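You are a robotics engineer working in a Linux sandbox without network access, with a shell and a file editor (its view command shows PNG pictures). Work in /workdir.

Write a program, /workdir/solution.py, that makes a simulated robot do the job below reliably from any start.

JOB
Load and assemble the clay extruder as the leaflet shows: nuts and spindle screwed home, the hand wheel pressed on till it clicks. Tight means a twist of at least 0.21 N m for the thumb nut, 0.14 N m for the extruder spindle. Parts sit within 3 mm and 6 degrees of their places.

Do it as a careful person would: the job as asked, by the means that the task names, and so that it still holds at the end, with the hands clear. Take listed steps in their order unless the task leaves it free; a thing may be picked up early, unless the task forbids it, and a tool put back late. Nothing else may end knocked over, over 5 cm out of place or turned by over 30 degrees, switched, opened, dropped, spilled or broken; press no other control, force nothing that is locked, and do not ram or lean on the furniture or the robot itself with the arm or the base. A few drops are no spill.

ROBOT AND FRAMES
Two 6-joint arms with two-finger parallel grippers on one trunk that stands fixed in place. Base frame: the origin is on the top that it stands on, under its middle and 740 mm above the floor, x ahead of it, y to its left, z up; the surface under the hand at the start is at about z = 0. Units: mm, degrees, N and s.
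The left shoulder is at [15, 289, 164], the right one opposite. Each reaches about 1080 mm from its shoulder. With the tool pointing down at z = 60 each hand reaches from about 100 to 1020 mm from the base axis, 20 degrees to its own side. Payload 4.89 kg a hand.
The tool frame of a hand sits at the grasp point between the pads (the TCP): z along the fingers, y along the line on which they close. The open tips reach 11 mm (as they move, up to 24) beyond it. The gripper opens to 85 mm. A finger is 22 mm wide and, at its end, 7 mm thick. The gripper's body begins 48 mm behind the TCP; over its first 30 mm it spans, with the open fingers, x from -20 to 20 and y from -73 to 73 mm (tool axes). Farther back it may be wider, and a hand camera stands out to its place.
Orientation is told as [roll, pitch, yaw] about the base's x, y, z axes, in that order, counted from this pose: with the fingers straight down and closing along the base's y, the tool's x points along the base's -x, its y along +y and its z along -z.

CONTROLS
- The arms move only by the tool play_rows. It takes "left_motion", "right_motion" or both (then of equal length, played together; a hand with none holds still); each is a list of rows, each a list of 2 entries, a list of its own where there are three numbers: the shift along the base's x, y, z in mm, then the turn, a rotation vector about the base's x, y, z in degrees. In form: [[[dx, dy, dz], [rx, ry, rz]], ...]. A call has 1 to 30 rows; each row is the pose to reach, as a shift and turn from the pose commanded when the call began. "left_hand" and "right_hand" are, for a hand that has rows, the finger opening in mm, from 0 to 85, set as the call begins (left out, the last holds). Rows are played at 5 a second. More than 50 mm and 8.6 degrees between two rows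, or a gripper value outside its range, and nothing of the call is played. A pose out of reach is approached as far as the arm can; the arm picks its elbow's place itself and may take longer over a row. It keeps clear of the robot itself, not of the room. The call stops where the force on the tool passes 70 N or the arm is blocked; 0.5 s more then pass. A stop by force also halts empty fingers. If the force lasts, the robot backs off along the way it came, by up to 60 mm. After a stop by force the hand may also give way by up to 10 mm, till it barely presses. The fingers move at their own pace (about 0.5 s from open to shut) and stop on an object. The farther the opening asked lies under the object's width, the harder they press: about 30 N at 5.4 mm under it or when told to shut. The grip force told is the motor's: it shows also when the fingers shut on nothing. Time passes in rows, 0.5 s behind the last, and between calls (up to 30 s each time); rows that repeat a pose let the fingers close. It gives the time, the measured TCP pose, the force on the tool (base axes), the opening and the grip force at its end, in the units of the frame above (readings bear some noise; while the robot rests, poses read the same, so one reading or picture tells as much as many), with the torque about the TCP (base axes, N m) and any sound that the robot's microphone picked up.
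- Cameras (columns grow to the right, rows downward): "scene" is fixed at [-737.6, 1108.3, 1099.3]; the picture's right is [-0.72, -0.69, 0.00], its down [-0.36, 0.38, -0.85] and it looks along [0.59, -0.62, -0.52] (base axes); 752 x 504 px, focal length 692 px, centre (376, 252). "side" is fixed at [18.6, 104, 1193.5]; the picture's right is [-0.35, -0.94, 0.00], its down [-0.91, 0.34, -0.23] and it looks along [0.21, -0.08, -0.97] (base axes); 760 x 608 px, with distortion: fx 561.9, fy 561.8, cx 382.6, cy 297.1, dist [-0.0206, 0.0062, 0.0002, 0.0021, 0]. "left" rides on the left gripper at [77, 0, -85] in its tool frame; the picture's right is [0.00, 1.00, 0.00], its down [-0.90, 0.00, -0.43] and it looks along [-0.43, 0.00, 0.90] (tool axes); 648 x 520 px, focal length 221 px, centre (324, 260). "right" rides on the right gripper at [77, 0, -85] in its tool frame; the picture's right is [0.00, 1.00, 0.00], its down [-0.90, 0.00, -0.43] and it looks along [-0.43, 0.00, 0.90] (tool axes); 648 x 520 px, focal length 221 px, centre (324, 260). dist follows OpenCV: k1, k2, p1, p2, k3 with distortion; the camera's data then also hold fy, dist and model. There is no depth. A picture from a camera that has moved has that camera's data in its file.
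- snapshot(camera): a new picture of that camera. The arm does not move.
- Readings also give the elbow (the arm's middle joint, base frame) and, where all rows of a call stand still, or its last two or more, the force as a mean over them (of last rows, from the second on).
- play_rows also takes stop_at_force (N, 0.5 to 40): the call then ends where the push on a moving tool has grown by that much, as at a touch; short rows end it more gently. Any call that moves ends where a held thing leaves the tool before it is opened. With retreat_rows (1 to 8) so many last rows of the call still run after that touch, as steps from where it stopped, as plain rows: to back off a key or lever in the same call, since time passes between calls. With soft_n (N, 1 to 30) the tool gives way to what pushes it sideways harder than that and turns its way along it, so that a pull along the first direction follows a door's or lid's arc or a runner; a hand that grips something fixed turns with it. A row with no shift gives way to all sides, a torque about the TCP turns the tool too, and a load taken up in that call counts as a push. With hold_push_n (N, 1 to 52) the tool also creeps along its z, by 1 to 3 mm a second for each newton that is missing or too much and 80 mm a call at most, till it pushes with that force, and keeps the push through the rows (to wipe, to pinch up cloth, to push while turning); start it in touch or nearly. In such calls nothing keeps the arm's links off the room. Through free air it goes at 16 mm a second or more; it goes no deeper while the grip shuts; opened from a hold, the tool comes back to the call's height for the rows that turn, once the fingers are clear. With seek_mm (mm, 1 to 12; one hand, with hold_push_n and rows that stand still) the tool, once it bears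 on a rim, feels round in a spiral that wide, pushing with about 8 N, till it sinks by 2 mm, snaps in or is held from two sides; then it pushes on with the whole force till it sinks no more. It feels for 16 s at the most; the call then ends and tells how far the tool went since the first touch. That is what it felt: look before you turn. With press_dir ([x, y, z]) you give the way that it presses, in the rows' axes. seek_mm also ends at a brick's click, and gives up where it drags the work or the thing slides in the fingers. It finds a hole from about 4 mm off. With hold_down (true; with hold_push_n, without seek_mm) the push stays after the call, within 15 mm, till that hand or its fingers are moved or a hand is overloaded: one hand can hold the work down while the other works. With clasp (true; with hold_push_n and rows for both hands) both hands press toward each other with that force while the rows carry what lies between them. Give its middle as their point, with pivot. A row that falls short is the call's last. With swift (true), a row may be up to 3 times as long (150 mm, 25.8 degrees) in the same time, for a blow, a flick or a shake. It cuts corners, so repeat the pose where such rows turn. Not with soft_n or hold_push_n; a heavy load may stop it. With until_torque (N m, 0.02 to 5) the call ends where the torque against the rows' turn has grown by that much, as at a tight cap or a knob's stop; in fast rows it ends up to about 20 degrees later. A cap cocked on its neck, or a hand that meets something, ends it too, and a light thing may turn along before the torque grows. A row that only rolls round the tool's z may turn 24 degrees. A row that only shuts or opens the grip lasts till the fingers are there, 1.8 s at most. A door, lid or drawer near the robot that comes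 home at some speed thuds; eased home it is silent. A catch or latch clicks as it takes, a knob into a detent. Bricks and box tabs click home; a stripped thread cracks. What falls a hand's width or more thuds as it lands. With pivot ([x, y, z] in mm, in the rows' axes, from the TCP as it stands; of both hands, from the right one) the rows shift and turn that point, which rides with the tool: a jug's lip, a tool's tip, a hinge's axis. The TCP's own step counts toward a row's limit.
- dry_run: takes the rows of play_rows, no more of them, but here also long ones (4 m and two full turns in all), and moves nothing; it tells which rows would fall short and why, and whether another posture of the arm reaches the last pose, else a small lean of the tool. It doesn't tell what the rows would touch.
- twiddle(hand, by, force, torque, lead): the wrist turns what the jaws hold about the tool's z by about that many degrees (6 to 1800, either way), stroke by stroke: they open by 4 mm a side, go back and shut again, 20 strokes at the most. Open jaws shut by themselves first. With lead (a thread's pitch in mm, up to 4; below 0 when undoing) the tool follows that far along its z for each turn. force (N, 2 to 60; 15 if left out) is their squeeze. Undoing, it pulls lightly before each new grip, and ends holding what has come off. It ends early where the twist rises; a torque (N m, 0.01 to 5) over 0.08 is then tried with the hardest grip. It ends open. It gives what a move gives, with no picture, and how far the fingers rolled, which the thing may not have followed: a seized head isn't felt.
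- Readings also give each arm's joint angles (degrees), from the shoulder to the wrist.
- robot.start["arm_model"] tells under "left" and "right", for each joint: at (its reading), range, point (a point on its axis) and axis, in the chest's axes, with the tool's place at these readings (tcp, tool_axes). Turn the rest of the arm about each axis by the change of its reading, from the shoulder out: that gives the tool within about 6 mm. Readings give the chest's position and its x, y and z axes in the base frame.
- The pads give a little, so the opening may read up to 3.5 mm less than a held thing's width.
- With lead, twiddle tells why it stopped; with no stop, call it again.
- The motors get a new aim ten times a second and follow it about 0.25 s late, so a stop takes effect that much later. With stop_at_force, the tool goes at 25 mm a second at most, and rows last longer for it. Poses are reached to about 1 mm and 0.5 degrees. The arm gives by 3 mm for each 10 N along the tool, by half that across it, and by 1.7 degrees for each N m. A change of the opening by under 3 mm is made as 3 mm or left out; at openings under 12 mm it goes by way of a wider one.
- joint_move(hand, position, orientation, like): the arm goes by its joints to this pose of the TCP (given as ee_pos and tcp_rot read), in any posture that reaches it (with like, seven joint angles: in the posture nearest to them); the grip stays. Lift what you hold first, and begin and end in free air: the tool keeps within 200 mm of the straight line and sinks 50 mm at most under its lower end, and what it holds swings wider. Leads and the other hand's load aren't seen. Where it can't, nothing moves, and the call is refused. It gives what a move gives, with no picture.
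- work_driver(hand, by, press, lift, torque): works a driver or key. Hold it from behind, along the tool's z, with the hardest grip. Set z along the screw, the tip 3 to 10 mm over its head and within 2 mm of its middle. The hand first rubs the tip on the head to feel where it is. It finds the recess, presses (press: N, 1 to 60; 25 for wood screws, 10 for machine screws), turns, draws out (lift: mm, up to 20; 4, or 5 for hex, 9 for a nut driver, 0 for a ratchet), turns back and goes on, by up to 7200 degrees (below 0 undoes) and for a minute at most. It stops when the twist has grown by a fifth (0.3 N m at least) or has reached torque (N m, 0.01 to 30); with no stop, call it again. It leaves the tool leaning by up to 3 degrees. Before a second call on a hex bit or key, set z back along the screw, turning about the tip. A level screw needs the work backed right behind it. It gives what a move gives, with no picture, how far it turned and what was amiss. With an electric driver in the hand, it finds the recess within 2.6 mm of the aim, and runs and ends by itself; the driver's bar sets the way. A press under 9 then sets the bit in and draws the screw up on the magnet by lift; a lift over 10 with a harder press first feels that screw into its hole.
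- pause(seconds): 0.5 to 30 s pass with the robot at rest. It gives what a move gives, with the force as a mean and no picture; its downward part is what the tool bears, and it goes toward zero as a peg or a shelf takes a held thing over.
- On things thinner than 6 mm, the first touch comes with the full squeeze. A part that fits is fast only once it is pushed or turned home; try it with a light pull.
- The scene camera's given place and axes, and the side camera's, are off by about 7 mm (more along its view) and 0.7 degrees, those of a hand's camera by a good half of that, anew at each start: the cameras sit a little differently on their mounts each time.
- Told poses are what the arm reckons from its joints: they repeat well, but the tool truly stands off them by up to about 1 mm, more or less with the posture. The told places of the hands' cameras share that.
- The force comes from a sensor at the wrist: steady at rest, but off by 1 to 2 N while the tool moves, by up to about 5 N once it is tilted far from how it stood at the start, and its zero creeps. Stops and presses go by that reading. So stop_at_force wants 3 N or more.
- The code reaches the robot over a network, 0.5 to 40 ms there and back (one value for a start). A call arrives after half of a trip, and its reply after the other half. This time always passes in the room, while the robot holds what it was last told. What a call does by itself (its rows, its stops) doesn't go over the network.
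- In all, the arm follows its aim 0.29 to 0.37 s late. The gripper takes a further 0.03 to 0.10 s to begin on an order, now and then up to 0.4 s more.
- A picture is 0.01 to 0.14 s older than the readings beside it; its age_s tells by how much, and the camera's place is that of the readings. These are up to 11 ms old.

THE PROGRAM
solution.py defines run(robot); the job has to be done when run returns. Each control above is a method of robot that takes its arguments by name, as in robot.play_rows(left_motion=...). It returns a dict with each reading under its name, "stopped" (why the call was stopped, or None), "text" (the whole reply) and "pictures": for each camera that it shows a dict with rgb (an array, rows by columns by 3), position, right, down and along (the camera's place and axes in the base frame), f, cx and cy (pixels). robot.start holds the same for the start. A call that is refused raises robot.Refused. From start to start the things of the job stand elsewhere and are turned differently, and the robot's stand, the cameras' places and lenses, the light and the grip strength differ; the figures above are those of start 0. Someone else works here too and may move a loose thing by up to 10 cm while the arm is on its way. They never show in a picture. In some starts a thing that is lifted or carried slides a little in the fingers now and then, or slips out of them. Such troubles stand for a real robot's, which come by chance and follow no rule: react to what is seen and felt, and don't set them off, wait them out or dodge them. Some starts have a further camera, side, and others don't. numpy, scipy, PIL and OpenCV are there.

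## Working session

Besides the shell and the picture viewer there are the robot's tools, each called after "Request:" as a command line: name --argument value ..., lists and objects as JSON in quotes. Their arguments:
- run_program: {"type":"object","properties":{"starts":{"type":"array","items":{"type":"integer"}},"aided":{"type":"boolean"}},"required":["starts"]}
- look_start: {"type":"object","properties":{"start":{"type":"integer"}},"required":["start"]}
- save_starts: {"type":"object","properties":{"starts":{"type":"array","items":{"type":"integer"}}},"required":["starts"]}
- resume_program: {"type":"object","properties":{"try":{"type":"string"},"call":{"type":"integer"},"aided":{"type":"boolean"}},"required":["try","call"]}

Start 0 reads:
clock: 0.0
left_ee_pos: [549.9, 111.0, 342.8]
left_tcp_rot: [0.0, 0.0, 0.0]
left_ft_force: [0.0, 0.0, 0.0]
left_torque: [0.0, 0.0, 0.0]
left_opening: 85.1
left_finger_force: 0.0
left_joint angles: [18.8, 9.7, 0.0, 80.1, 89.8, 90.0, 18.8]
left_elbow: [124.8, 389.9, 583.1]
right_ee_pos: [509.7, -375.6, 331.1]
right_tcp_rot: [-0.2, -0.1, 0.0]
right_ft_force: [0.0, 0.0, 0.0]
right_torque: [0.0, 0.0, 0.0]
right_opening: 85.1
right_finger_force: 0.0
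right_joint angles: [-11.5, -8.2, 0.0, 99.9, 91.8, 90.2, -11.6]
right_elbow: [2.0, -401.0, 585.0]
chest position: [-0.1, -0.1, 164.1]
chest axes: [[1.0, -0.0002, 0.0], [0.0002, 1.0, 0.0], [0.0, 0.0, 1.0]]
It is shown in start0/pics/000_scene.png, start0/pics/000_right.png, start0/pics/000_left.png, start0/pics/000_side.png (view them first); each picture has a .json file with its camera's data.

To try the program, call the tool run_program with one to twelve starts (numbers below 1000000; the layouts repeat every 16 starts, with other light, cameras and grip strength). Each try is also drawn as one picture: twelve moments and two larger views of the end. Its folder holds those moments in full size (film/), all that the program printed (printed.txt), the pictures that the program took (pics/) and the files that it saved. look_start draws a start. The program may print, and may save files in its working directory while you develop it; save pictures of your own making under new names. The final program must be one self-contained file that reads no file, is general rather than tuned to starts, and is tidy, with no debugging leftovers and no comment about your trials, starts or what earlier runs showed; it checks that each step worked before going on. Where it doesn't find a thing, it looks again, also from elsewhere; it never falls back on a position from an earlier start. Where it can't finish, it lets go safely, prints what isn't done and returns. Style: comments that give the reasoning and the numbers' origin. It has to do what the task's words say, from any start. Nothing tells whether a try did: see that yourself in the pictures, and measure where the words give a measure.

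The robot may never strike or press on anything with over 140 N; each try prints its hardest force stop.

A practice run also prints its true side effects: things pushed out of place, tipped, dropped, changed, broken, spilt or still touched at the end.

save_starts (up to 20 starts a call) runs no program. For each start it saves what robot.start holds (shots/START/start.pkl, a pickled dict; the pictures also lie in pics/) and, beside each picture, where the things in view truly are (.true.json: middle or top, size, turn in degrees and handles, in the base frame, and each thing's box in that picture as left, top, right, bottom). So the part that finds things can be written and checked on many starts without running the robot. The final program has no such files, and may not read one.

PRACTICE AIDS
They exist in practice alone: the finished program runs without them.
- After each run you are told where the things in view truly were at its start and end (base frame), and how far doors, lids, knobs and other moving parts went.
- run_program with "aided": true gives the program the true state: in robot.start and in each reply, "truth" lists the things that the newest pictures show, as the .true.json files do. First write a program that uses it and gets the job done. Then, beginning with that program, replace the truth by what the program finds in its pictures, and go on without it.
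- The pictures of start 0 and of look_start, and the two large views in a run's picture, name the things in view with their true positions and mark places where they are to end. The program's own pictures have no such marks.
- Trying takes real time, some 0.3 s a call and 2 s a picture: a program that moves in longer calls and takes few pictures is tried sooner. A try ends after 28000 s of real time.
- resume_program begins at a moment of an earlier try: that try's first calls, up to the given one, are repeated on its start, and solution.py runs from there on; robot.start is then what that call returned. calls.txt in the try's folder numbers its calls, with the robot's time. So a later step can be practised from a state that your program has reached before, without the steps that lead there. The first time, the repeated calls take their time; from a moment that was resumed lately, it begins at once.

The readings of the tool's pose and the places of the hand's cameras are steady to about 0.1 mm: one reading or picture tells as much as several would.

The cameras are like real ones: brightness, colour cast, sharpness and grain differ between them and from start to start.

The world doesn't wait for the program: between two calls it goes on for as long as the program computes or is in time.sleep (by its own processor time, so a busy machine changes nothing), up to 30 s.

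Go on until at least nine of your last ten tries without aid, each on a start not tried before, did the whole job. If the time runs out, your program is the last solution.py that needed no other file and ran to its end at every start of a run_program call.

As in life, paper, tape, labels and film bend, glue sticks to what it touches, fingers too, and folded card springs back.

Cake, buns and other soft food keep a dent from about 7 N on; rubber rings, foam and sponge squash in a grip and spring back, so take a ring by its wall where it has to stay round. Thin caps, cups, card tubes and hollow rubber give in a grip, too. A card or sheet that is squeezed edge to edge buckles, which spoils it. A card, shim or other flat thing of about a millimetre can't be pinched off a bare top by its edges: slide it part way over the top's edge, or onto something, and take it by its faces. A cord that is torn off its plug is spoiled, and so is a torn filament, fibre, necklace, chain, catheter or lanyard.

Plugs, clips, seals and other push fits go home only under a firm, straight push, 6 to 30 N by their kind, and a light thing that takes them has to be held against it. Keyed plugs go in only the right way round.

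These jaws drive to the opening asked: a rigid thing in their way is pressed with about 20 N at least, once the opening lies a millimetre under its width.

```bash
cd /workdir; ls -laR . | head -50; cat start0/pics/*.json; nproc; free -g; python3 -V; pip list 2>/dev/null | head -50
```

```text
.:
total 16
drwxr-xr-x  4 agent agent 4096 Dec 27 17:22 .
drwxr-xr-x 22 root  root  4096 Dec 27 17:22 ..
drwxr-xr-x  2 agent agent 4096 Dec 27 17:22 pics
drwxr-xr-x  3 agent agent 4096 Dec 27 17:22 start0

./pics:
total 8
drwxr-xr-x 2 agent agent 4096 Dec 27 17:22 .
drwxr-xr-x 4 agent agent 4096 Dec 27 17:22 ..

./start0:
total 12
drwxr-xr-x 3 agent agent 4096 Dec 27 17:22 .
drwxr-xr-x 4 agent agent 4096 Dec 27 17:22 ..
drwxr-xr-x 2 agent agent 4096 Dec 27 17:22 pics

./start0/pics:
total 1956
drwxr-xr-x 2 agent agent   4096 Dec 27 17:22 .
drwxr-xr-x 3 agent agent   4096 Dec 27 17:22 ..
-rw-r--r-- 1 agent agent    193 Jan  1  1970 000_left.json
-rw-r--r-- 1 agent agent 420872 Jan  1  1970 000_left.png
-rw-r--r-- 1 agent agent    194 Jan  1  1970 000_right.json
-rw-r--r-- 1 agent agent 415266 Jan  1  1970 000_right.png
-rw-r--r-- 1 agent agent    198 Jan  1  1970 000_scene.json
-rw-r--r-- 1 agent agent 504006 Jan  1  1970 000_scene.png
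-rw-r--r-- 1 agent agent    274 Jan  1  1970 000_side.json
-rw-r--r-- 1 agent agent 630516 Jan  1  1970 000_side.png
{"position": [473.3, 110.4, 427.0], "right": [0.0019, 1.0, -0.0001], "down": [0.9022, -0.0017, 0.4313], "along": [0.4313, -0.0009, -0.9022], "f": 221.0, "cx": 324.0, "cy": 260.0, "age_s": 0.02}{"position": [433.0, -376.0, 416.1], "right": [0.0008, 1.0, -0.0033], "down": [0.9016, 0.0006, 0.4326], "along": [0.4326, -0.0033, -0.9016], "f": 221.0, "cx": 324.0, "cy": 260.0, "age_s": 0.041}{"position": [-737.6, 1108.3, 1099.3], "right": [-0.7241, -0.6897, 0.0], "down": [-0.3578, 0.3757, -0.8549], "along": [0.5896, -0.619, -0.5188], "f": 692.4, "cx": 376.0, "cy": 252.0, "age_s": 0.102}{"position": [18.6, 104.0, 1193.5], "right": [-0.3484, -0.9373, 0.0], "down": [-0.9131, 0.3394, -0.2258], "along": [0.2116, -0.0787, -0.9742], "f": 561.9, "cx": 382.6, "cy": 297.1, "fy": 561.8, "dist": [-0.0206, 0.0062, 0.0002, 0.0021, 0], "model": "radial", "age_s": 0.069}2
               total        used        free      shared  buff/cache   available
Mem:               3           0           3           0           0           3
Swap:              0           0           0
Python 3.13.15
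```

View /workdir/start0/pics/000_scene.png

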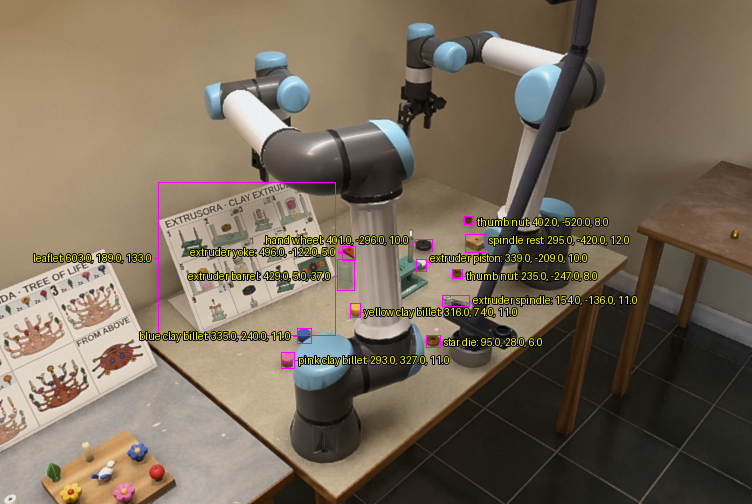

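View /workdir/start0/pics/000_right.png

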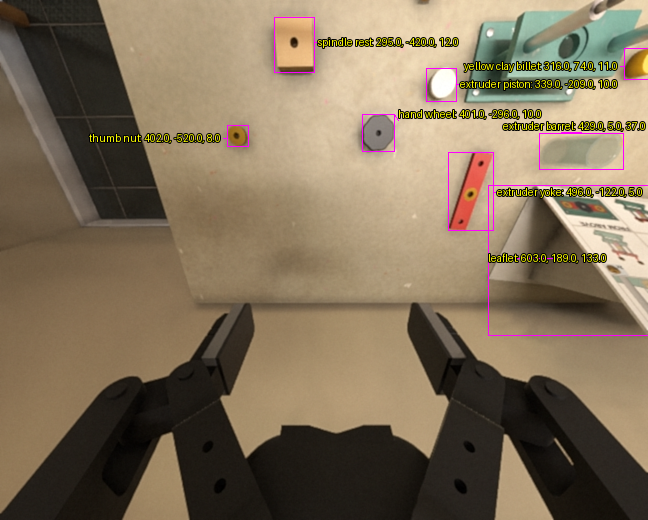

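View /workdir/start0/pics/000_left.png

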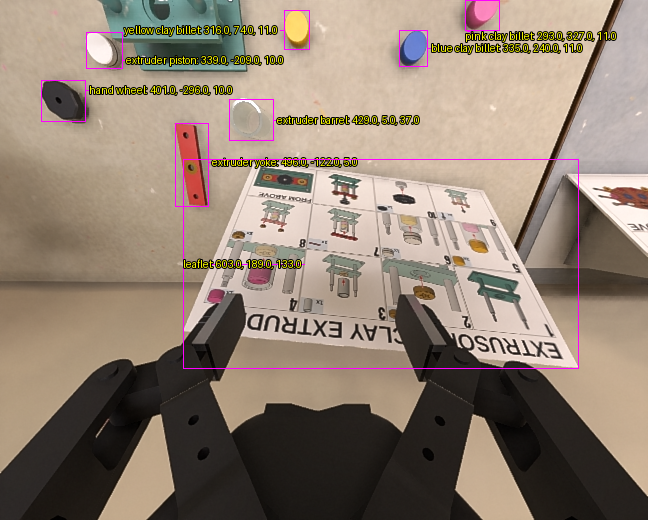

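View /workdir/start0/pics/000_side.png

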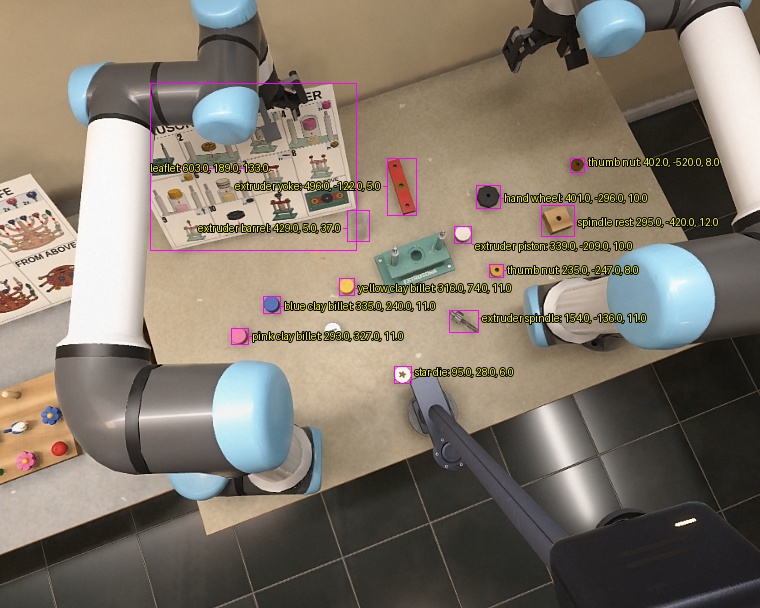

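Request:
save_starts --starts '[0,1,2,3,4,5,6,7,8,9,10,11,12,13,14,15]'

```text
shots/0: start.pkl, pics/000_scene.true.json, pics/000_right.true.json, pics/000_left.true.json, pics/000_side.true.json
shots/1: start.pkl, pics/000_scene.true.json, pics/000_right.true.json, pics/000_left.true.json, pics/000_side.true.json
shots/2: start.pkl, pics/000_scene.true.json, pics/000_right.true.json, pics/000_left.true.json, pics/000_side.true.json
shots/3: start.pkl, pics/000_scene.true.json, pics/000_right.true.json, pics/000_left.true.json, pics/000_side.true.json
shots/4: start.pkl, pics/000_scene.true.json, pics/000_right.true.json, pics/000_left.true.json, pics/000_side.true.json
shots/5: start.pkl, pics/000_scene.true.json, pics/000_right.true.json, pics/000_left.true.json, pics/000_side.true.json
shots/6: start.pkl, pics/000_scene.true.json, pics/000_right.true.json, pics/000_left.true.json, pics/000_side.true.json
shots/7: start.pkl, pics/000_scene.true.json, pics/000_right.true.json, pics/000_left.true.json, pics/000_side.true.json
shots/8: start.pkl, pics/000_scene.true.json, pics/000_right.true.json, pics/000_left.true.json, pics/000_side.true.json
shots/9: start.pkl, pics/000_scene.true.json, pics/000_right.true.json, pics/000_left.true.json, pics/000_side.true.json
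shots/10: start.pkl, pics/000_scene.true.json, pics/000_right.true.json, pics/000_left.true.json, pics/000_side.true.json
shots/11: start.pkl, pics/000_scene.true.json, pics/000_right.true.json, pics/000_left.true.json, pics/000_side.true.json
shots/12: start.pkl, pics/000_scene.true.json, pics/000_right.true.json, pics/000_left.true.json, pics/000_side.true.json
shots/13: start.pkl, pics/000_scene.true.json, pics/000_right.true.json, pics/000_left.true.json, pics/000_side.true.json
shots/14: start.pkl, pics/000_scene.true.json, pics/000_right.true.json, pics/000_left.true.json, pics/000_side.true.json
shots/15: start.pkl, pics/000_scene.true.json, pics/000_right.true.json, pics/000_left.true.json, pics/000_side.true.json
```

```bash
cd /workdir; ls -R shots | head -40; cat shots/0/pics/*side.true.json; python3 -c "
import cv2, scipy, numpy, PIL; print(cv2.__version__, scipy.__version__, numpy.__version__, PIL.__version__)"; python3 -c "import matplotlib" ; python3 -c "import torch"; python3 -c "import sklearn"; which gcc g++ cc
```

```text
shots:
0
1
10
11
12
13
14
15
2
3
4
5
6
7
8
9

shots/0:
pics
start.pkl

shots/0/pics:
000_left.json
000_left.png
000_left.true.json
000_right.json
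000_right.png
000_right.true.json
000_scene.json
000_scene.png
000_scene.true.json
000_side.json
000_side.png
000_side.true.json

shots/1:
pics
start.pkl

{"time_s": 0.0, "things": [{"name": "star die", "centre": [95.0, 28.0, 6.0], "size": [35.0, 35.0, 12.0], "yaw": 18.0, "tilt": 0, "foot_top_z": [0.0, 12.0], "box": [394, 366, 411, 383]}, {"name": "extruder barrel", "centre": [429.0, 5.0, 37.0], "size": [45.0, 45.0, 74.0], "yaw": -76.0, "tilt": 0, "foot_top_z": [0.0, 74.0], "box": [347, 210, 369, 241]}, {"name": "pink clay billet", "centre": [293.0, 327.0, 11.0], "size": [33.0, 33.0, 22.0], "yaw": -26.0, "tilt": 0, "foot_top_z": [0.0, 22.0], "box": [231, 328, 248, 344]}, {"name": "yellow clay billet", "centre": [316.0, 74.0, 11.0], "size": [33.0, 33.0, 22.0], "yaw": 41.0, "tilt": 0, "foot_top_z": [0.0, 22.0], "box": [339, 278, 354, 295]}, {"name": "extruder piston", "centre": [339.0, -209.0, 10.0], "size": [35.0, 35.0, 19.0], "yaw": 179.0, "tilt": 0, "foot_top_z": [0.0, 19.0], "box": [454, 226, 471, 243]}, {"name": "extruder yoke", "centre": [496.0, -122.0, 5.0], "size": [132.0, 30.0, 10.0], "yaw": 176.0, "tilt": 0, "foot_top_z": [0.0, 10.0], "box": [387, 158, 416, 215]}, {"name": "thumb nut", "centre": [235.0, -247.0, 8.0], "size": [28.0, 28.0, 16.0], "yaw": -174.0, "tilt": 0, "foot_top_z": [0.0, 16.0], "box": [489, 264, 503, 277]}, {"name": "thumb nut", "centre": [402.0, -520.0, 8.0], "size": [28.0, 28.0, 16.0], "yaw": 71.0, "tilt": 0, "foot_top_z": [0.0, 16.0], "box": [570, 158, 584, 172]}, {"name": "extruder spindle", "centre": [154.0, -136.0, 11.0], "size": [26.0, 26.0, 72.0], "yaw": 167.0, "tilt": 80, "foot_top_z": [-11.0, 32.0], "box": [449, 310, 478, 332]}, {"name": "hand wheel", "centre": [401.0, -296.0, 10.0], "size": [50.0, 50.0, 20.0], "yaw": 28.0, "tilt": 0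, "foot_top_z": [0.0, 20.0], "box": [476, 185, 500, 208]}, {"name": "leaflet", "centre": [603.0, 189.0, 133.0], "size": [420.0, 193.0, 265.0], "yaw": -97.0, "tilt": 0, "foot_top_z": [0.0, 265.0], "box": [150, 83, 356, 250]}, {"name": "spindle rest", "centre": [295.0, -420.0, 12.0], "size": [50.0, 50.0, 24.0], "yaw": -90.0, "tilt": 0, "foot_top_z": [0.0, 24.0], "box": [541, 205, 574, 236]}, {"name": "blue clay billet", "centre": [335.0, 240.0, 11.0], "size": [33.0, 33.0, 22.0], "yaw": -90.0, "tilt": 0, "foot_top_z": [0.0, 22.0], "box": [263, 296, 280, 313]}]}4.12.0 1.16.1 2.3.5 12.3.0Traceback (most recent call last):
  File "<string>", line 1, in <module>
    import matplotlib
ModuleNotFoundError: No module named 'matplotlib'
Traceback (most recent call last):
  File "<string>", line 1, in <module>
    import torch
ModuleNotFoundError: No module named 'torch'
Traceback (most recent call last):
  File "<string>", line 1, in <module>
    import sklearn
ModuleNotFoundError: No module named 'sklearn'
which: no gcc in (/usr/local/sbin:/usr/local/bin:/usr/sbin:/usr/bin:/sbin:/bin)
which: no g++ in (/usr/local/sbin:/usr/local/bin:/usr/sbin:/usr/bin:/sbin:/bin)
which: no cc in (/usr/local/sbin:/usr/local/bin:/usr/sbin:/usr/bin:/sbin:/bin)
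```

```bash
cd /workdir; mkdir -p tmp; python3 -c "
import pickle,json,glob,cv2,numpy as np
s=pickle.load(open('shots/0/start.pkl','rb'))
for k,v in s.items():
    if k!='pictures': print(k,v)
for k,v in s['pictures'].items(): print(k,{a:(b if a!='rgb' else b.shape) for a,b in v.items()})
for i in range(16):
    print('---',i)
    d={}
    for f in glob.glob(f'shots/{i}/pics/*.true.json'):
        for t in json.load(open(f))['things']:
            d[(t['name'],tuple(t['centre']))]=t
    for k in sorted(d): 
        t=d[k]; print('  ',t['name'],t['centre'],t['size'],t['yaw'],t['tilt'],{a:b for a,b in t.items() if a not in('name','centre','size','yaw','tilt','box','foot_top_z')})
for cam in ['side','left','right','scene']:
  for b in range(4):
    ims=[cv2.imread(f'shots/{i}/pics/000_{cam}.png') for i in range(b*4,b*4+4)]
    cv2.imwrite(f'tmp/m_{cam}_{b}.png',np.vstack([np.hstack(ims[:2]),np.hstack(ims[2:])]))
"
```

```text
stopped None
text clock: 0.0
left_ee_pos: [549.9, 111.0, 342.8]
left_tcp_rot: [0.0, 0.0, 0.0]
left_ft_force: [0.0, 0.0, 0.0]
left_torque: [0.0, 0.0, 0.0]
left_opening: 85.1
left_finger_force: 0.0
left_joint angles: [18.8, 9.7, 0.0, 80.1, 89.8, 90.0, 18.8]
left_elbow: [124.8, 389.9, 583.1]
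right_ee_pos: [509.7, -375.6, 331.1]
right_tcp_rot: [-0.2, -0.1, 0.0]
right_ft_force: [0.0, 0.0, 0.0]
right_torque: [0.0, 0.0, 0.0]
right_opening: 85.1
right_finger_force: 0.0
right_joint angles: [-11.5, -8.2, 0.0, 99.9, 91.8, 90.2, -11.6]
right_elbow: [2.0, -401.0, 585.0]
chest position: [-0.1, -0.1, 164.1]
chest axes: [[1.0, -0.0002, 0.0], [0.0002, 1.0, 0.0], [0.0, 0.0, 1.0]]
clock 0.0
left_ee_pos [549.9, 111.0, 342.8]
left_tcp_rot [0.0, 0.0, 0.0]
left_ft_force [0.0, 0.0, 0.0]
left_torque [0.0, 0.0, 0.0]
left_opening 85.1
left_finger_force 0.0
left_joint angles [18.8, 9.7, 0.0, 80.1, 89.8, 90.0, 18.8]
left_elbow [124.8, 389.9, 583.1]
right_ee_pos [509.7, -375.6, 331.1]
right_tcp_rot [-0.2, -0.1, 0.0]
right_ft_force [0.0, 0.0, 0.0]
right_torque [0.0, 0.0, 0.0]
right_opening 85.1
right_finger_force 0.0
right_joint angles [-11.5, -8.2, 0.0, 99.9, 91.8, 90.2, -11.6]
right_elbow [2.0, -401.0, 585.0]
chest position [-0.1, -0.1, 164.1]
chest axes [[1.0, -0.0002, 0.0], [0.0002, 1.0, 0.0], [0.0, 0.0, 1.0]]
arm_model {'left': {'at': [18.85, 9.67, 0.0, 80.06, 89.75, 90.01, 18.84], 'range': [[-170.0, 170.0], [-95.0, 112.0], [0.0, 0.0], [2.0, 164.0], [-66.0, 273.0], [-170.0, 170.0], [-175.0, 175.0]], 'point': [[60.0, 420.0, 0.0], [15.4, 289.4, 0.0], [15.4, 289.4, 0.0], [125.3, 390.3, 419.0], [496.3, 263.7, 420.9], [455.2, 143.5, 420.9], [549.9, 111.2, 320.9]], 'axis': [[0.0, 0.0, -1.0], [0.323, 0.9464, 0.0], [0.0, 0.0, 0.0], [0.323, 0.9464, 0.0], [-0.323, -0.9464, 0.0], [0.9464, -0.323, 0.0005], [-0.0005, 0.0, 1.0]], 'slides': [False, False, False, False, False, False, False], 'tcp': [550.0, 111.2, 178.9], 'tool_axes': [[-1.0, 0.0001, -0.0005], [0.0001, 1.0, 0.0], [0.0005, 0.0, -1.0]]}, 'right': {'at': [-11.52, -8.19, 0.0, 99.9, 91.83, 90.15, -11.58], 'range': [[-170.0, 170.0], [-95.0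, 112.0], [0.0, 0.0], [2.0, 164.0], [-66.0, 273.0], [-170.0, 170.0], [-175.0, 175.0]], 'point': [[60.0, -420.0, 0.0], [87.5, -284.8, 0.0], [87.5, -284.8, 0.0], [2.1, -401.1, 420.7], [386.0, -479.3, 409.0], [411.4, -354.8, 409.0], [509.5, -375.1, 309.2]], 'axis': [[0.0, 0.0, 1.0], [0.1996, 0.9799, 0.0], [0.0, 0.0, 0.0], [0.1996, 0.9799, 0.0], [-0.1996, -0.9799, 0.0], [-0.9799, 0.1996, -0.0021], [0.0015, -0.0031, -1.0]], 'slides': [False, False, False, False, False, False, False], 'tcp': [509.7, -375.5, 167.2], 'tool_axes': [[-1.0, -0.0011, -0.0015], [-0.0011, 1.0, -0.0031], [0.0015, -0.0031, -1.0]]}}
scene {'position': array([-737.6, 1108.3, 1099.3]), 'right': array([-0.7241, -0.6897,  0.    ]), 'down': array([-0.3578,  0.3757, -0.8549]), 'along': array([ 0.5896, -0.619 , -0.5188]), 'f': 692.4, 'cx': 376.0, 'cy': 252.0, 'age_s': 0.102, 'rgb': (504, 752, 3)}
right {'position': array([ 433. , -376. ,  416.1]), 'right': array([ 8.0e-04,  1.0e+00, -3.3e-03]), 'down': array([9.016e-01, 6.000e-04, 4.326e-01]), 'along': array([ 0.4326, -0.0033, -0.9016]), 'f': 221.0, 'cx': 324.0, 'cy': 260.0, 'age_s': 0.041, 'rgb': (520, 648, 3)}
left {'position': array([473.3, 110.4, 427. ]), 'right': array([ 1.9e-03,  1.0e+00, -1.0e-04]), 'down': array([ 0.9022, -0.0017,  0.4313]), 'along': array([ 4.313e-01, -9.000e-04, -9.022e-01]), 'f': 221.0, 'cx': 324.0, 'cy': 260.0, 'age_s': 0.02, 'rgb': (520, 648, 3)}
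side {'position': array([  18.6,  104. , 1193.5]), 'right': array([-0.3484, -0.9373,  0.    ]), 'down': array([-0.9131,  0.3394, -0.2258]), 'along': array([ 0.2116, -0.0787, -0.9742]), 'f': 561.9, 'cx': 382.6, 'cy': 297.1, 'fy': 561.8, 'dist': array([-0.0206,  0.0062,  0.0002,  0.0021,  0.    ]), 'model': 'radial', 'age_s': 0.069, 'rgb': (608, 760, 3)}
--- 0
   blue clay billet [335.0, 240.0, 11.0] [33.0, 33.0, 22.0] -90.0 0 {}
   extruder barrel [429.0, 5.0, 37.0] [45.0, 45.0, 74.0] -76.0 0 {}
   extruder piston [339.0, -209.0, 10.0] [35.0, 35.0, 19.0] 179.0 0 {}
   extruder spindle [154.0, -136.0, 11.0] [26.0, 26.0, 72.0] 167.0 80 {}
   extruder yoke [496.0, -122.0, 5.0] [132.0, 30.0, 10.0] 176.0 0 {}
   hand wheel [401.0, -296.0, 10.0] [50.0, 50.0, 20.0] 28.0 0 {}
   leaflet [603.0, 189.0, 133.0] [420.0, 193.0, 265.0] -97.0 0 {}
   pink clay billet [293.0, 327.0, 11.0] [33.0, 33.0, 22.0] -26.0 0 {}
   spindle rest [295.0, -420.0, 12.0] [50.0, 50.0, 24.0] -90.0 0 {}
   star die [95.0, 28.0, 6.0] [35.0, 35.0, 12.0] 18.0 0 {}
   thumb nut [235.0, -247.0, 8.0] [28.0, 28.0, 16.0] -174.0 0 {}
   thumb nut [402.0, -520.0, 8.0] [28.0, 28.0, 16.0] 71.0 0 {}
   yellow clay billet [316.0, 74.0, 11.0] [33.0, 33.0, 22.0] 41.0 0 {}
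--- 1
   extruder barrel [370.0, -101.0, 37.0] [45.0, 45.0, 74.0] 169.0 0 {}
   extruder piston [275.0, -290.0, 10.0] [35.0, 35.0, 19.0] -117.0 0 {}
   extruder spindle [-3.0, -233.0, 11.0] [26.0, 26.0, 72.0] -157.0 80 {}
   extruder yoke [454.0, -181.0, 5.0] [132.0, 30.0, 10.0] -67.0 0 {}
   hand wheel [188.0, -457.0, 10.0] [50.0, 50.0, 20.0] 94.0 0 {}
   leaflet [470.0, 302.0, 133.0] [420.0, 193.0, 265.0] -106.0 0 {}
   pink clay billet [185.0, 275.0, 11.0] [33.0, 33.0, 22.0] 106.0 0 {}
   star die [135.0, 109.0, 6.0] [35.0, 35.0, 12.0] 43.0 0 {}
   thumb nut [86.0, -50.0, 8.0] [28.0, 28.0, 16.0] 162.0 0 {}
   thumb nut [154.0, 1.0, 8.0] [28.0, 28.0, 16.0] -163.0 0 {}
   yellow clay billet [286.0, -171.0, 11.0] [33.0, 33.0, 22.0] -37.0 0 {}
--- 2
   blue clay billet [335.0, 340.0, 11.0] [33.0, 33.0, 22.0] -90.0 0 {}
   extruder barrel [142.0, 205.0, 37.0] [45.0, 45.0, 74.0] 4.0 0 {}
   extruder piston [203.0, 71.0, 10.0] [35.0, 35.0, 19.0] -42.0 0 {}
   extruder spindle [483.0, -265.0, 11.0] [26.0, 26.0, 72.0] -94.0 80 {}
   extruder yoke [344.0, -229.0, 5.0] [132.0, 30.0, 10.0] 170.0 0 {}
   hand wheel [486.0, -79.0, 10.0] [50.0, 50.0, 20.0] -90.0 0 {}
   leaflet [573.0, 331.0, 133.0] [420.0, 193.0, 265.0] -81.0 0 {}
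   pink clay billet [241.0, 166.0, 11.0] [33.0, 33.0, 22.0] -44.0 0 {}
   ribbon die [235.0, 235.0, 6.0] [35.0, 35.0, 12.0] -90.0 0 {}
   spindle rest [295.0, -320.0, 12.0] [50.0, 50.0, 24.0] -90.0 0 {}
   star die [109.0, -1.0, 6.0] [35.0, 35.0, 12.0] -77.0 0 {}
   thumb nut [222.0, -1.0, 8.0] [28.0, 28.0, 16.0] -99.0 0 {}
   thumb nut [256.0, -122.0, 8.0] [28.0, 28.0, 16.0] 146.0 0 {}
   yellow clay billet [430.0, 23.0, 11.0] [33.0, 33.0, 22.0] -30.0 0 {}
--- 3
   extruder barrel [31.0, 144.0, 37.0] [45.0, 45.0, 74.0] 110.0 0 {}
   extruder piston [95.0, 13.0, 10.0] [35.0, 35.0, 19.0] 117.0 0 {}
   extruder spindle [106.0, -196.0, 11.0] [26.0, 26.0, 72.0] -157.0 80 {}
   extruder yoke [379.0, -112.0, 5.0] [132.0, 30.0, 10.0] -145.0 0 {}
   hand wheel [263.0, -256.0, 10.0] [50.0, 50.0, 20.0] -93.0 0 {}
   leaflet [498.0, 286.0, 133.0] [420.0, 193.0, 265.0] -96.0 0 {}
   pink clay billet [196.0, 208.0, 11.0] [33.0, 33.0, 22.0] 90.0 0 {}
   spindle rest [195.0, -320.0, 12.0] [50.0, 50.0, 24.0] -90.0 0 {}
   star die [305.0, 232.0, 6.0] [35.0, 35.0, 12.0] 70.0 0 {}
   thumb nut [195.0, -111.0, 8.0] [28.0, 28.0, 16.0] 73.0 0 {}
   thumb nut [353.0, -414.0, 8.0] [28.0, 28.0, 16.0] 16.0 0 {}
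   yellow clay billet [326.0, 70.0, 11.0] [33.0, 33.0, 22.0] -114.0 0 {}
--- 4
   blue clay billet [335.0, 240.0, 11.0] [33.0, 33.0, 22.0] -90.0 0 {}
   extruder barrel [191.0, -7.0, 37.0] [45.0, 45.0, 74.0] 114.0 0 {}
   extruder piston [482.0, -163.0, 10.0] [35.0, 35.0, 19.0] 79.0 0 {}
   extruder spindle [175.0, -185.0, 11.0] [26.0, 26.0, 72.0] -179.0 80 {}
   extruder yoke [367.0, -250.0, 5.0] [132.0, 30.0, 10.0] 145.0 0 {}
   hand wheel [214.0, -484.0, 10.0] [50.0, 50.0, 20.0] -1.0 0 {}
   leaflet [582.0, 166.0, 133.0] [420.0, 193.0, 265.0] -83.0 0 {}
   pink clay billet [141.0, 293.0, 11.0] [33.0, 33.0, 22.0] -123.0 0 {}
   star die [320.0, 134.0, 6.0] [35.0, 35.0, 12.0] 170.0 0 {}
   thumb nut [243.0, -104.0, 8.0] [28.0, 28.0, 16.0] -49.0 0 {}
   thumb nut [440.0, -108.0, 8.0] [28.0, 28.0, 16.0] -136.0 0 {}
   yellow clay billet [421.0, -45.0, 11.0] [33.0, 33.0, 22.0] -122.0 0 {}
--- 5
   extruder barrel [289.0, 207.0, 37.0] [45.0, 45.0, 74.0] -134.0 0 {}
   extruder piston [130.0, 53.0, 10.0] [35.0, 35.0, 19.0] -71.0 0 {}
   extruder spindle [303.0, -126.0, 11.0] [26.0, 26.0, 72.0] -127.0 80 {}
   extruder yoke [461.0, -206.0, 5.0] [132.0, 30.0, 10.0] 178.0 0 {}
   hand wheel [143.0, -167.0, 10.0] [50.0, 50.0, 20.0] -142.0 0 {}
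   leaflet [509.0, 419.0, 133.0] [420.0, 193.0, 265.0] -92.0 0 {}
   pink clay billet [368.0, -2.0, 11.0] [33.0, 33.0, 22.0] 40.0 0 {}
   star die [94.0, -61.0, 6.0] [35.0, 35.0, 12.0] 50.0 0 {}
   thumb nut [234.0, -101.0, 8.0] [28.0, 28.0, 16.0] -159.0 0 {}
   thumb nut [439.0, 64.0, 8.0] [28.0, 28.0, 16.0] 9.0 0 {}
   yellow clay billet [149.0, 218.0, 11.0] [33.0, 33.0, 22.0] 93.0 0 {}
--- 6
   blue clay billet [335.0, 440.0, 11.0] [33.0, 33.0, 22.0] -90.0 0 {}
   extruder barrel [307.0, 300.0, 37.0] [45.0, 45.0, 74.0] 75.0 0 {}
   extruder piston [242.0, 221.0, 10.0] [35.0, 35.0, 19.0] -45.0 0 {}
   extruder spindle [211.0, -150.0, 11.0] [26.0, 26.0, 72.0] -162.0 80 {}
   extruder yoke [352.0, -136.0, 5.0] [132.0, 30.0, 10.0] 156.0 0 {}
   hand wheel [484.0, -38.0, 10.0] [50.0, 50.0, 20.0] -175.0 0 {}
   leaflet [596.0, 356.0, 133.0] [420.0, 193.0, 265.0] -97.0 0 {}
   pink clay billet [106.0, 111.0, 11.0] [33.0, 33.0, 22.0] -105.0 0 {}
   star die [398.0, 174.0, 6.0] [35.0, 35.0, 12.0] -119.0 0 {}
   thumb nut [161.0, 45.0, 8.0] [28.0, 28.0, 16.0] 142.0 0 {}
   thumb nut [226.0, 146.0, 8.0] [28.0, 28.0, 16.0] -19.0 0 {}
   yellow clay billet [389.0, 268.0, 11.0] [33.0, 33.0, 22.0] 170.0 0 {}
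--- 7
   extruder barrel [349.0, 209.0, 37.0] [45.0, 45.0, 74.0] -77.0 0 {}
   extruder piston [559.0, -206.0, 10.0] [35.0, 35.0, 19.0] -46.0 0 {}
   extruder spindle [188.0, -234.0, 11.0] [26.0, 26.0, 72.0] -117.0 80 {}
   extruder yoke [493.0, -56.0, 5.0] [132.0, 30.0, 10.0] -13.0 0 {}
   hand wheel [208.0, -80.0, 10.0] [50.0, 50.0, 20.0] 8.0 0 {}
   leaflet [593.0, 276.0, 133.0] [420.0, 193.0, 265.0] -86.0 0 {}
   pink clay billet [166.0, 200.0, 11.0] [33.0, 33.0, 22.0] -73.0 0 {}
   spindle rest [295.0, -320.0, 12.0] [50.0, 50.0, 24.0] -90.0 0 {}
   star die [129.0, 34.0, 6.0] [35.0, 35.0, 12.0] -66.0 0 {}
   thumb nut [207.0, 84.0, 8.0] [28.0, 28.0, 16.0] 55.0 0 {}
   thumb nut [209.0, -3.0, 8.0] [28.0, 28.0, 16.0] -146.0 0 {}
   yellow clay billet [382.0, -140.0, 11.0] [33.0, 33.0, 22.0] -164.0 0 {}
--- 8
   blue clay billet [285.0, 340.0, 11.0] [33.0, 33.0, 22.0] -90.0 0 {}
   extruder barrel [395.0, 171.0, 37.0] [45.0, 45.0, 74.0] 107.0 0 {}
   extruder piston [277.0, -141.0, 10.0] [35.0, 35.0, 19.0] 171.0 0 {}
   extruder spindle [196.0, -134.0, 11.0] [26.0, 26.0, 72.0] 177.0 80 {}
   extruder yoke [403.0, -182.0, 5.0] [132.0, 30.0, 10.0] -105.0 0 {}
   hand wheel [402.0, -59.0, 10.0] [50.0, 50.0, 20.0] -106.0 0 {}
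   leaflet [563.0, 283.0, 133.0] [420.0, 193.0, 265.0] -90.0 0 {}
   pink clay billet [379.0, 82.0, 11.0] [33.0, 33.0, 22.0] -138.0 0 {}
   star die [116.0, 228.0, 6.0] [35.0, 35.0, 12.0] 55.0 0 {}
   thumb nut [172.0, 125.0, 8.0] [28.0, 28.0, 16.0] 85.0 0 {}
   thumb nut [291.0, -237.0, 8.0] [28.0, 28.0, 16.0] 65.0 0 {}
   yellow clay billet [132.0, 3.0, 11.0] [33.0, 33.0, 22.0] 95.0 0 {}
--- 9
   extruder barrel [429.0, 126.0, 37.0] [45.0, 45.0, 74.0] 69.0 0 {}
   extruder piston [220.0, 90.0, 10.0] [35.0, 35.0, 19.0] -114.0 0 {}
   extruder spindle [384.0, -274.0, 11.0] [26.0, 26.0, 72.0] -27.0 80 {}
   extruder yoke [158.0, 16.0, 5.0] [132.0, 30.0, 10.0] 98.0 0 {}
   hand wheel [328.0, -37.0, 10.0] [50.0, 50.0, 20.0] -149.0 0 {}
   leaflet [566.0, 404.0, 133.0] [420.0, 193.0, 265.0] -94.0 0 {}
   pink clay billet [148.0, 124.0, 11.0] [33.0, 33.0, 22.0] 52.0 0 {}
   spindle rest [295.0, -220.0, 12.0] [50.0, 50.0, 24.0] -90.0 0 {}
   star die [431.0, 27.0, 6.0] [35.0, 35.0, 12.0] 40.0 0 {}
   thumb nut [116.0, -117.0, 8.0] [28.0, 28.0, 16.0] 139.0 0 {}
   thumb nut [406.0, -76.0, 8.0] [28.0, 28.0, 16.0] -35.0 0 {}
   yellow clay billet [414.0, 384.0, 11.0] [33.0, 33.0, 22.0] 37.0 0 {}
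--- 10
   extruder barrel [158.0, 351.0, 37.0] [45.0, 45.0, 74.0] -40.0 0 {}
   extruder piston [249.0, -184.0, 10.0] [35.0, 35.0, 19.0] -61.0 0 {}
   extruder spindle [503.0, -171.0, 11.0] [26.0, 26.0, 72.0] -150.0 80 {}
   extruder yoke [366.0, -285.0, 5.0] [132.0, 30.0, 10.0] -77.0 0 {}
   hand wheel [356.0, -139.0, 10.0] [50.0, 50.0, 20.0] 31.0 0 {}
   leaflet [555.0, 217.0, 133.0] [420.0, 193.0, 265.0] -95.0 0 {}
   pink clay billet [319.0, 156.0, 11.0] [33.0, 33.0, 22.0] -138.0 0 {}
   spindle rest [295.0, -320.0, 12.0] [50.0, 50.0, 24.0] -90.0 0 {}
   star die [184.0, -117.0, 6.0] [35.0, 35.0, 12.0] 108.0 0 {}
   thumb nut [253.0, -67.0, 8.0] [28.0, 28.0, 16.0] -118.0 0 {}
   thumb nut [290.0, -258.0, 8.0] [28.0, 28.0, 16.0] -18.0 0 {}
   yellow clay billet [389.0, 222.0, 11.0] [33.0, 33.0, 22.0] 163.0 0 {}
--- 11
   blue clay billet [285.0, 340.0, 11.0] [33.0, 33.0, 22.0] -90.0 0 {}
   extruder barrel [-7.0, 156.0, 37.0] [45.0, 45.0, 74.0] -9.0 0 {}
   extruder piston [181.0, 144.0, 10.0] [35.0, 35.0, 19.0] -172.0 0 {}
   extruder spindle [241.0, -210.0, 11.0] [26.0, 26.0, 72.0] -39.0 80 {}
   extruder yoke [408.0, -40.0, 5.0] [132.0, 30.0, 10.0] -7.0 0 {}
   hand wheel [190.0, -116.0, 10.0] [50.0, 50.0, 20.0] -86.0 0 {}
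   leaflet [472.0, 243.0, 133.0] [420.0, 193.0, 265.0] -87.0 0 {}
   pink clay billet [70.0, 104.0, 11.0] [33.0, 33.0, 22.0] -120.0 0 {}
   star die [178.0, 396.0, 6.0] [35.0, 35.0, 12.0] -25.0 0 {}
   thumb nut [245.0, -412.0, 8.0] [28.0, 28.0, 16.0] -102.0 0 {}
   thumb nut [401.0, -339.0, 8.0] [28.0, 28.0, 16.0] -78.0 0 {}
   yellow clay billet [250.0, 214.0, 11.0] [33.0, 33.0, 22.0] -41.0 0 {}
--- 12
   blue clay billet [335.0, 440.0, 11.0] [33.0, 33.0, 22.0] -90.0 0 {}
   extruder barrel [308.0, 321.0, 37.0] [45.0, 45.0, 74.0] 55.0 0 {}
   extruder piston [317.0, -308.0, 10.0] [35.0, 35.0, 19.0] 21.0 0 {}
   extruder spindle [224.0, -298.0, 11.0] [26.0, 26.0, 72.0] 163.0 80 {}
   extruder yoke [287.0, -27.0, 5.0] [132.0, 30.0, 10.0] -162.0 0 {}
   hand wheel [203.0, 58.0, 10.0] [50.0, 50.0, 20.0] 51.0 0 {}
   leaflet [582.0, 413.0, 133.0] [420.0, 193.0, 265.0] -86.0 0 {}
   pink clay billet [226.0, 130.0, 11.0] [33.0, 33.0, 22.0] 180.0 0 {}
   star die [412.0, 265.0, 6.0] [35.0, 35.0, 12.0] 113.0 0 {}
   thumb nut [271.0, -137.0, 8.0] [28.0, 28.0, 16.0] -109.0 0 {}
   thumb nut [449.0, -80.0, 8.0] [28.0, 28.0, 16.0] 169.0 0 {}
   yellow clay billet [450.0, 103.0, 11.0] [33.0, 33.0, 22.0] -83.0 0 {}
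--- 13
   blue clay billet [335.0, 340.0, 11.0] [33.0, 33.0, 22.0] -90.0 0 {}
   extruder barrel [385.0, 148.0, 37.0] [45.0, 45.0, 74.0] 134.0 0 {}
   extruder piston [145.0, -85.0, 10.0] [35.0, 35.0, 19.0] 74.0 0 {}
   extruder spindle [528.0, -156.0, 11.0] [26.0, 26.0, 72.0] 40.0 80 {}
   extruder yoke [283.0, -207.0, 5.0] [132.0, 30.0, 10.0] -88.0 0 {}
   hand wheel [55.0, -173.0, 10.0] [50.0, 50.0, 20.0] 89.0 0 {}
   leaflet [542.0, 204.0, 133.0] [420.0, 193.0, 265.0] -91.0 0 {}
   pink clay billet [168.0, 234.0, 11.0] [33.0, 33.0, 22.0] 9.0 0 {}
   spindle rest [295.0, -320.0, 12.0] [50.0, 50.0, 24.0] -90.0 0 {}
   star die [187.0, 70.0, 6.0] [35.0, 35.0, 12.0] 53.0 0 {}
   thumb nut [186.0, -7.0, 8.0] [28.0, 28.0, 16.0] 121.0 0 {}
   thumb nut [431.0, -256.0, 8.0] [28.0, 28.0, 16.0] 3.0 0 {}
   yellow clay billet [274.0, 171.0, 11.0] [33.0, 33.0, 22.0] -94.0 0 {}
--- 14
   blue clay billet [335.0, 290.0, 11.0] [33.0, 33.0, 22.0] -90.0 0 {}
   extruder barrel [379.0, 68.0, 37.0] [45.0, 45.0, 74.0] -103.0 0 {}
   extruder piston [397.0, -298.0, 10.0] [35.0, 35.0, 19.0] -105.0 0 {}
   extruder spindle [269.0, -168.0, 11.0] [26.0, 26.0, 72.0] 16.0 80 {}
   extruder yoke [489.0, -36.0, 5.0] [132.0, 30.0, 10.0] -130.0 0 {}
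   hand wheel [185.0, -44.0, 10.0] [50.0, 50.0, 20.0] 113.0 0 {}
   leaflet [608.0, 278.0, 133.0] [420.0, 193.0, 265.0] -95.0 0 {}
   pink clay billet [281.0, 349.0, 11.0] [33.0, 33.0, 22.0] -64.0 0 {}
   ribbon die [235.0, 185.0, 6.0] [35.0, 35.0, 12.0] -90.0 0 {}
   spindle rest [295.0, -370.0, 12.0] [50.0, 50.0, 24.0] -90.0 0 {}
   star die [202.0, 62.0, 6.0] [35.0, 35.0, 12.0] 168.0 0 {}
   thumb nut [323.0, -250.0, 8.0] [28.0, 28.0, 16.0] -39.0 0 {}
   thumb nut [353.0, -185.0, 8.0] [28.0, 28.0, 16.0] -16.0 0 {}
   yellow clay billet [134.0, 197.0, 11.0] [33.0, 33.0, 22.0] -178.0 0 {}
--- 15
   blue clay billet [285.0, 290.0, 11.0] [33.0, 33.0, 22.0] -90.0 0 {}
   extruder barrel [247.0, 97.0, 37.0] [45.0, 45.0, 74.0] 97.0 0 {}
   extruder piston [227.0, -273.0, 10.0] [35.0, 35.0, 19.0] 153.0 0 {}
   extruder spindle [328.0, -110.0, 13.0] [26.0, 26.0, 72.0] -83.0 90 {}
   extruder yoke [525.0, -175.0, 5.0] [132.0, 30.0, 10.0] -163.0 0 {}
   hand wheel [427.0, -80.0, 10.0] [50.0, 50.0, 20.0] -171.0 0 {}
   leaflet [449.0, 288.0, 133.0] [420.0, 193.0, 265.0] -89.0 0 {}
   pink clay billet [282.0, 183.0, 11.0] [33.0, 33.0, 22.0] 172.0 0 {}
   star die [59.0, 75.0, 6.0] [35.0, 35.0, 12.0] 171.0 0 {}
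   thumb nut [264.0, -157.0, 8.0] [28.0, 28.0, 16.0] -130.0 0 {}
   thumb nut [338.0, -178.0, 8.0] [28.0, 28.0, 16.0] -9.0 0 {}
   yellow clay billet [390.0, -14.0, 11.0] [33.0, 33.0, 22.0] -87.0 0 {}
```

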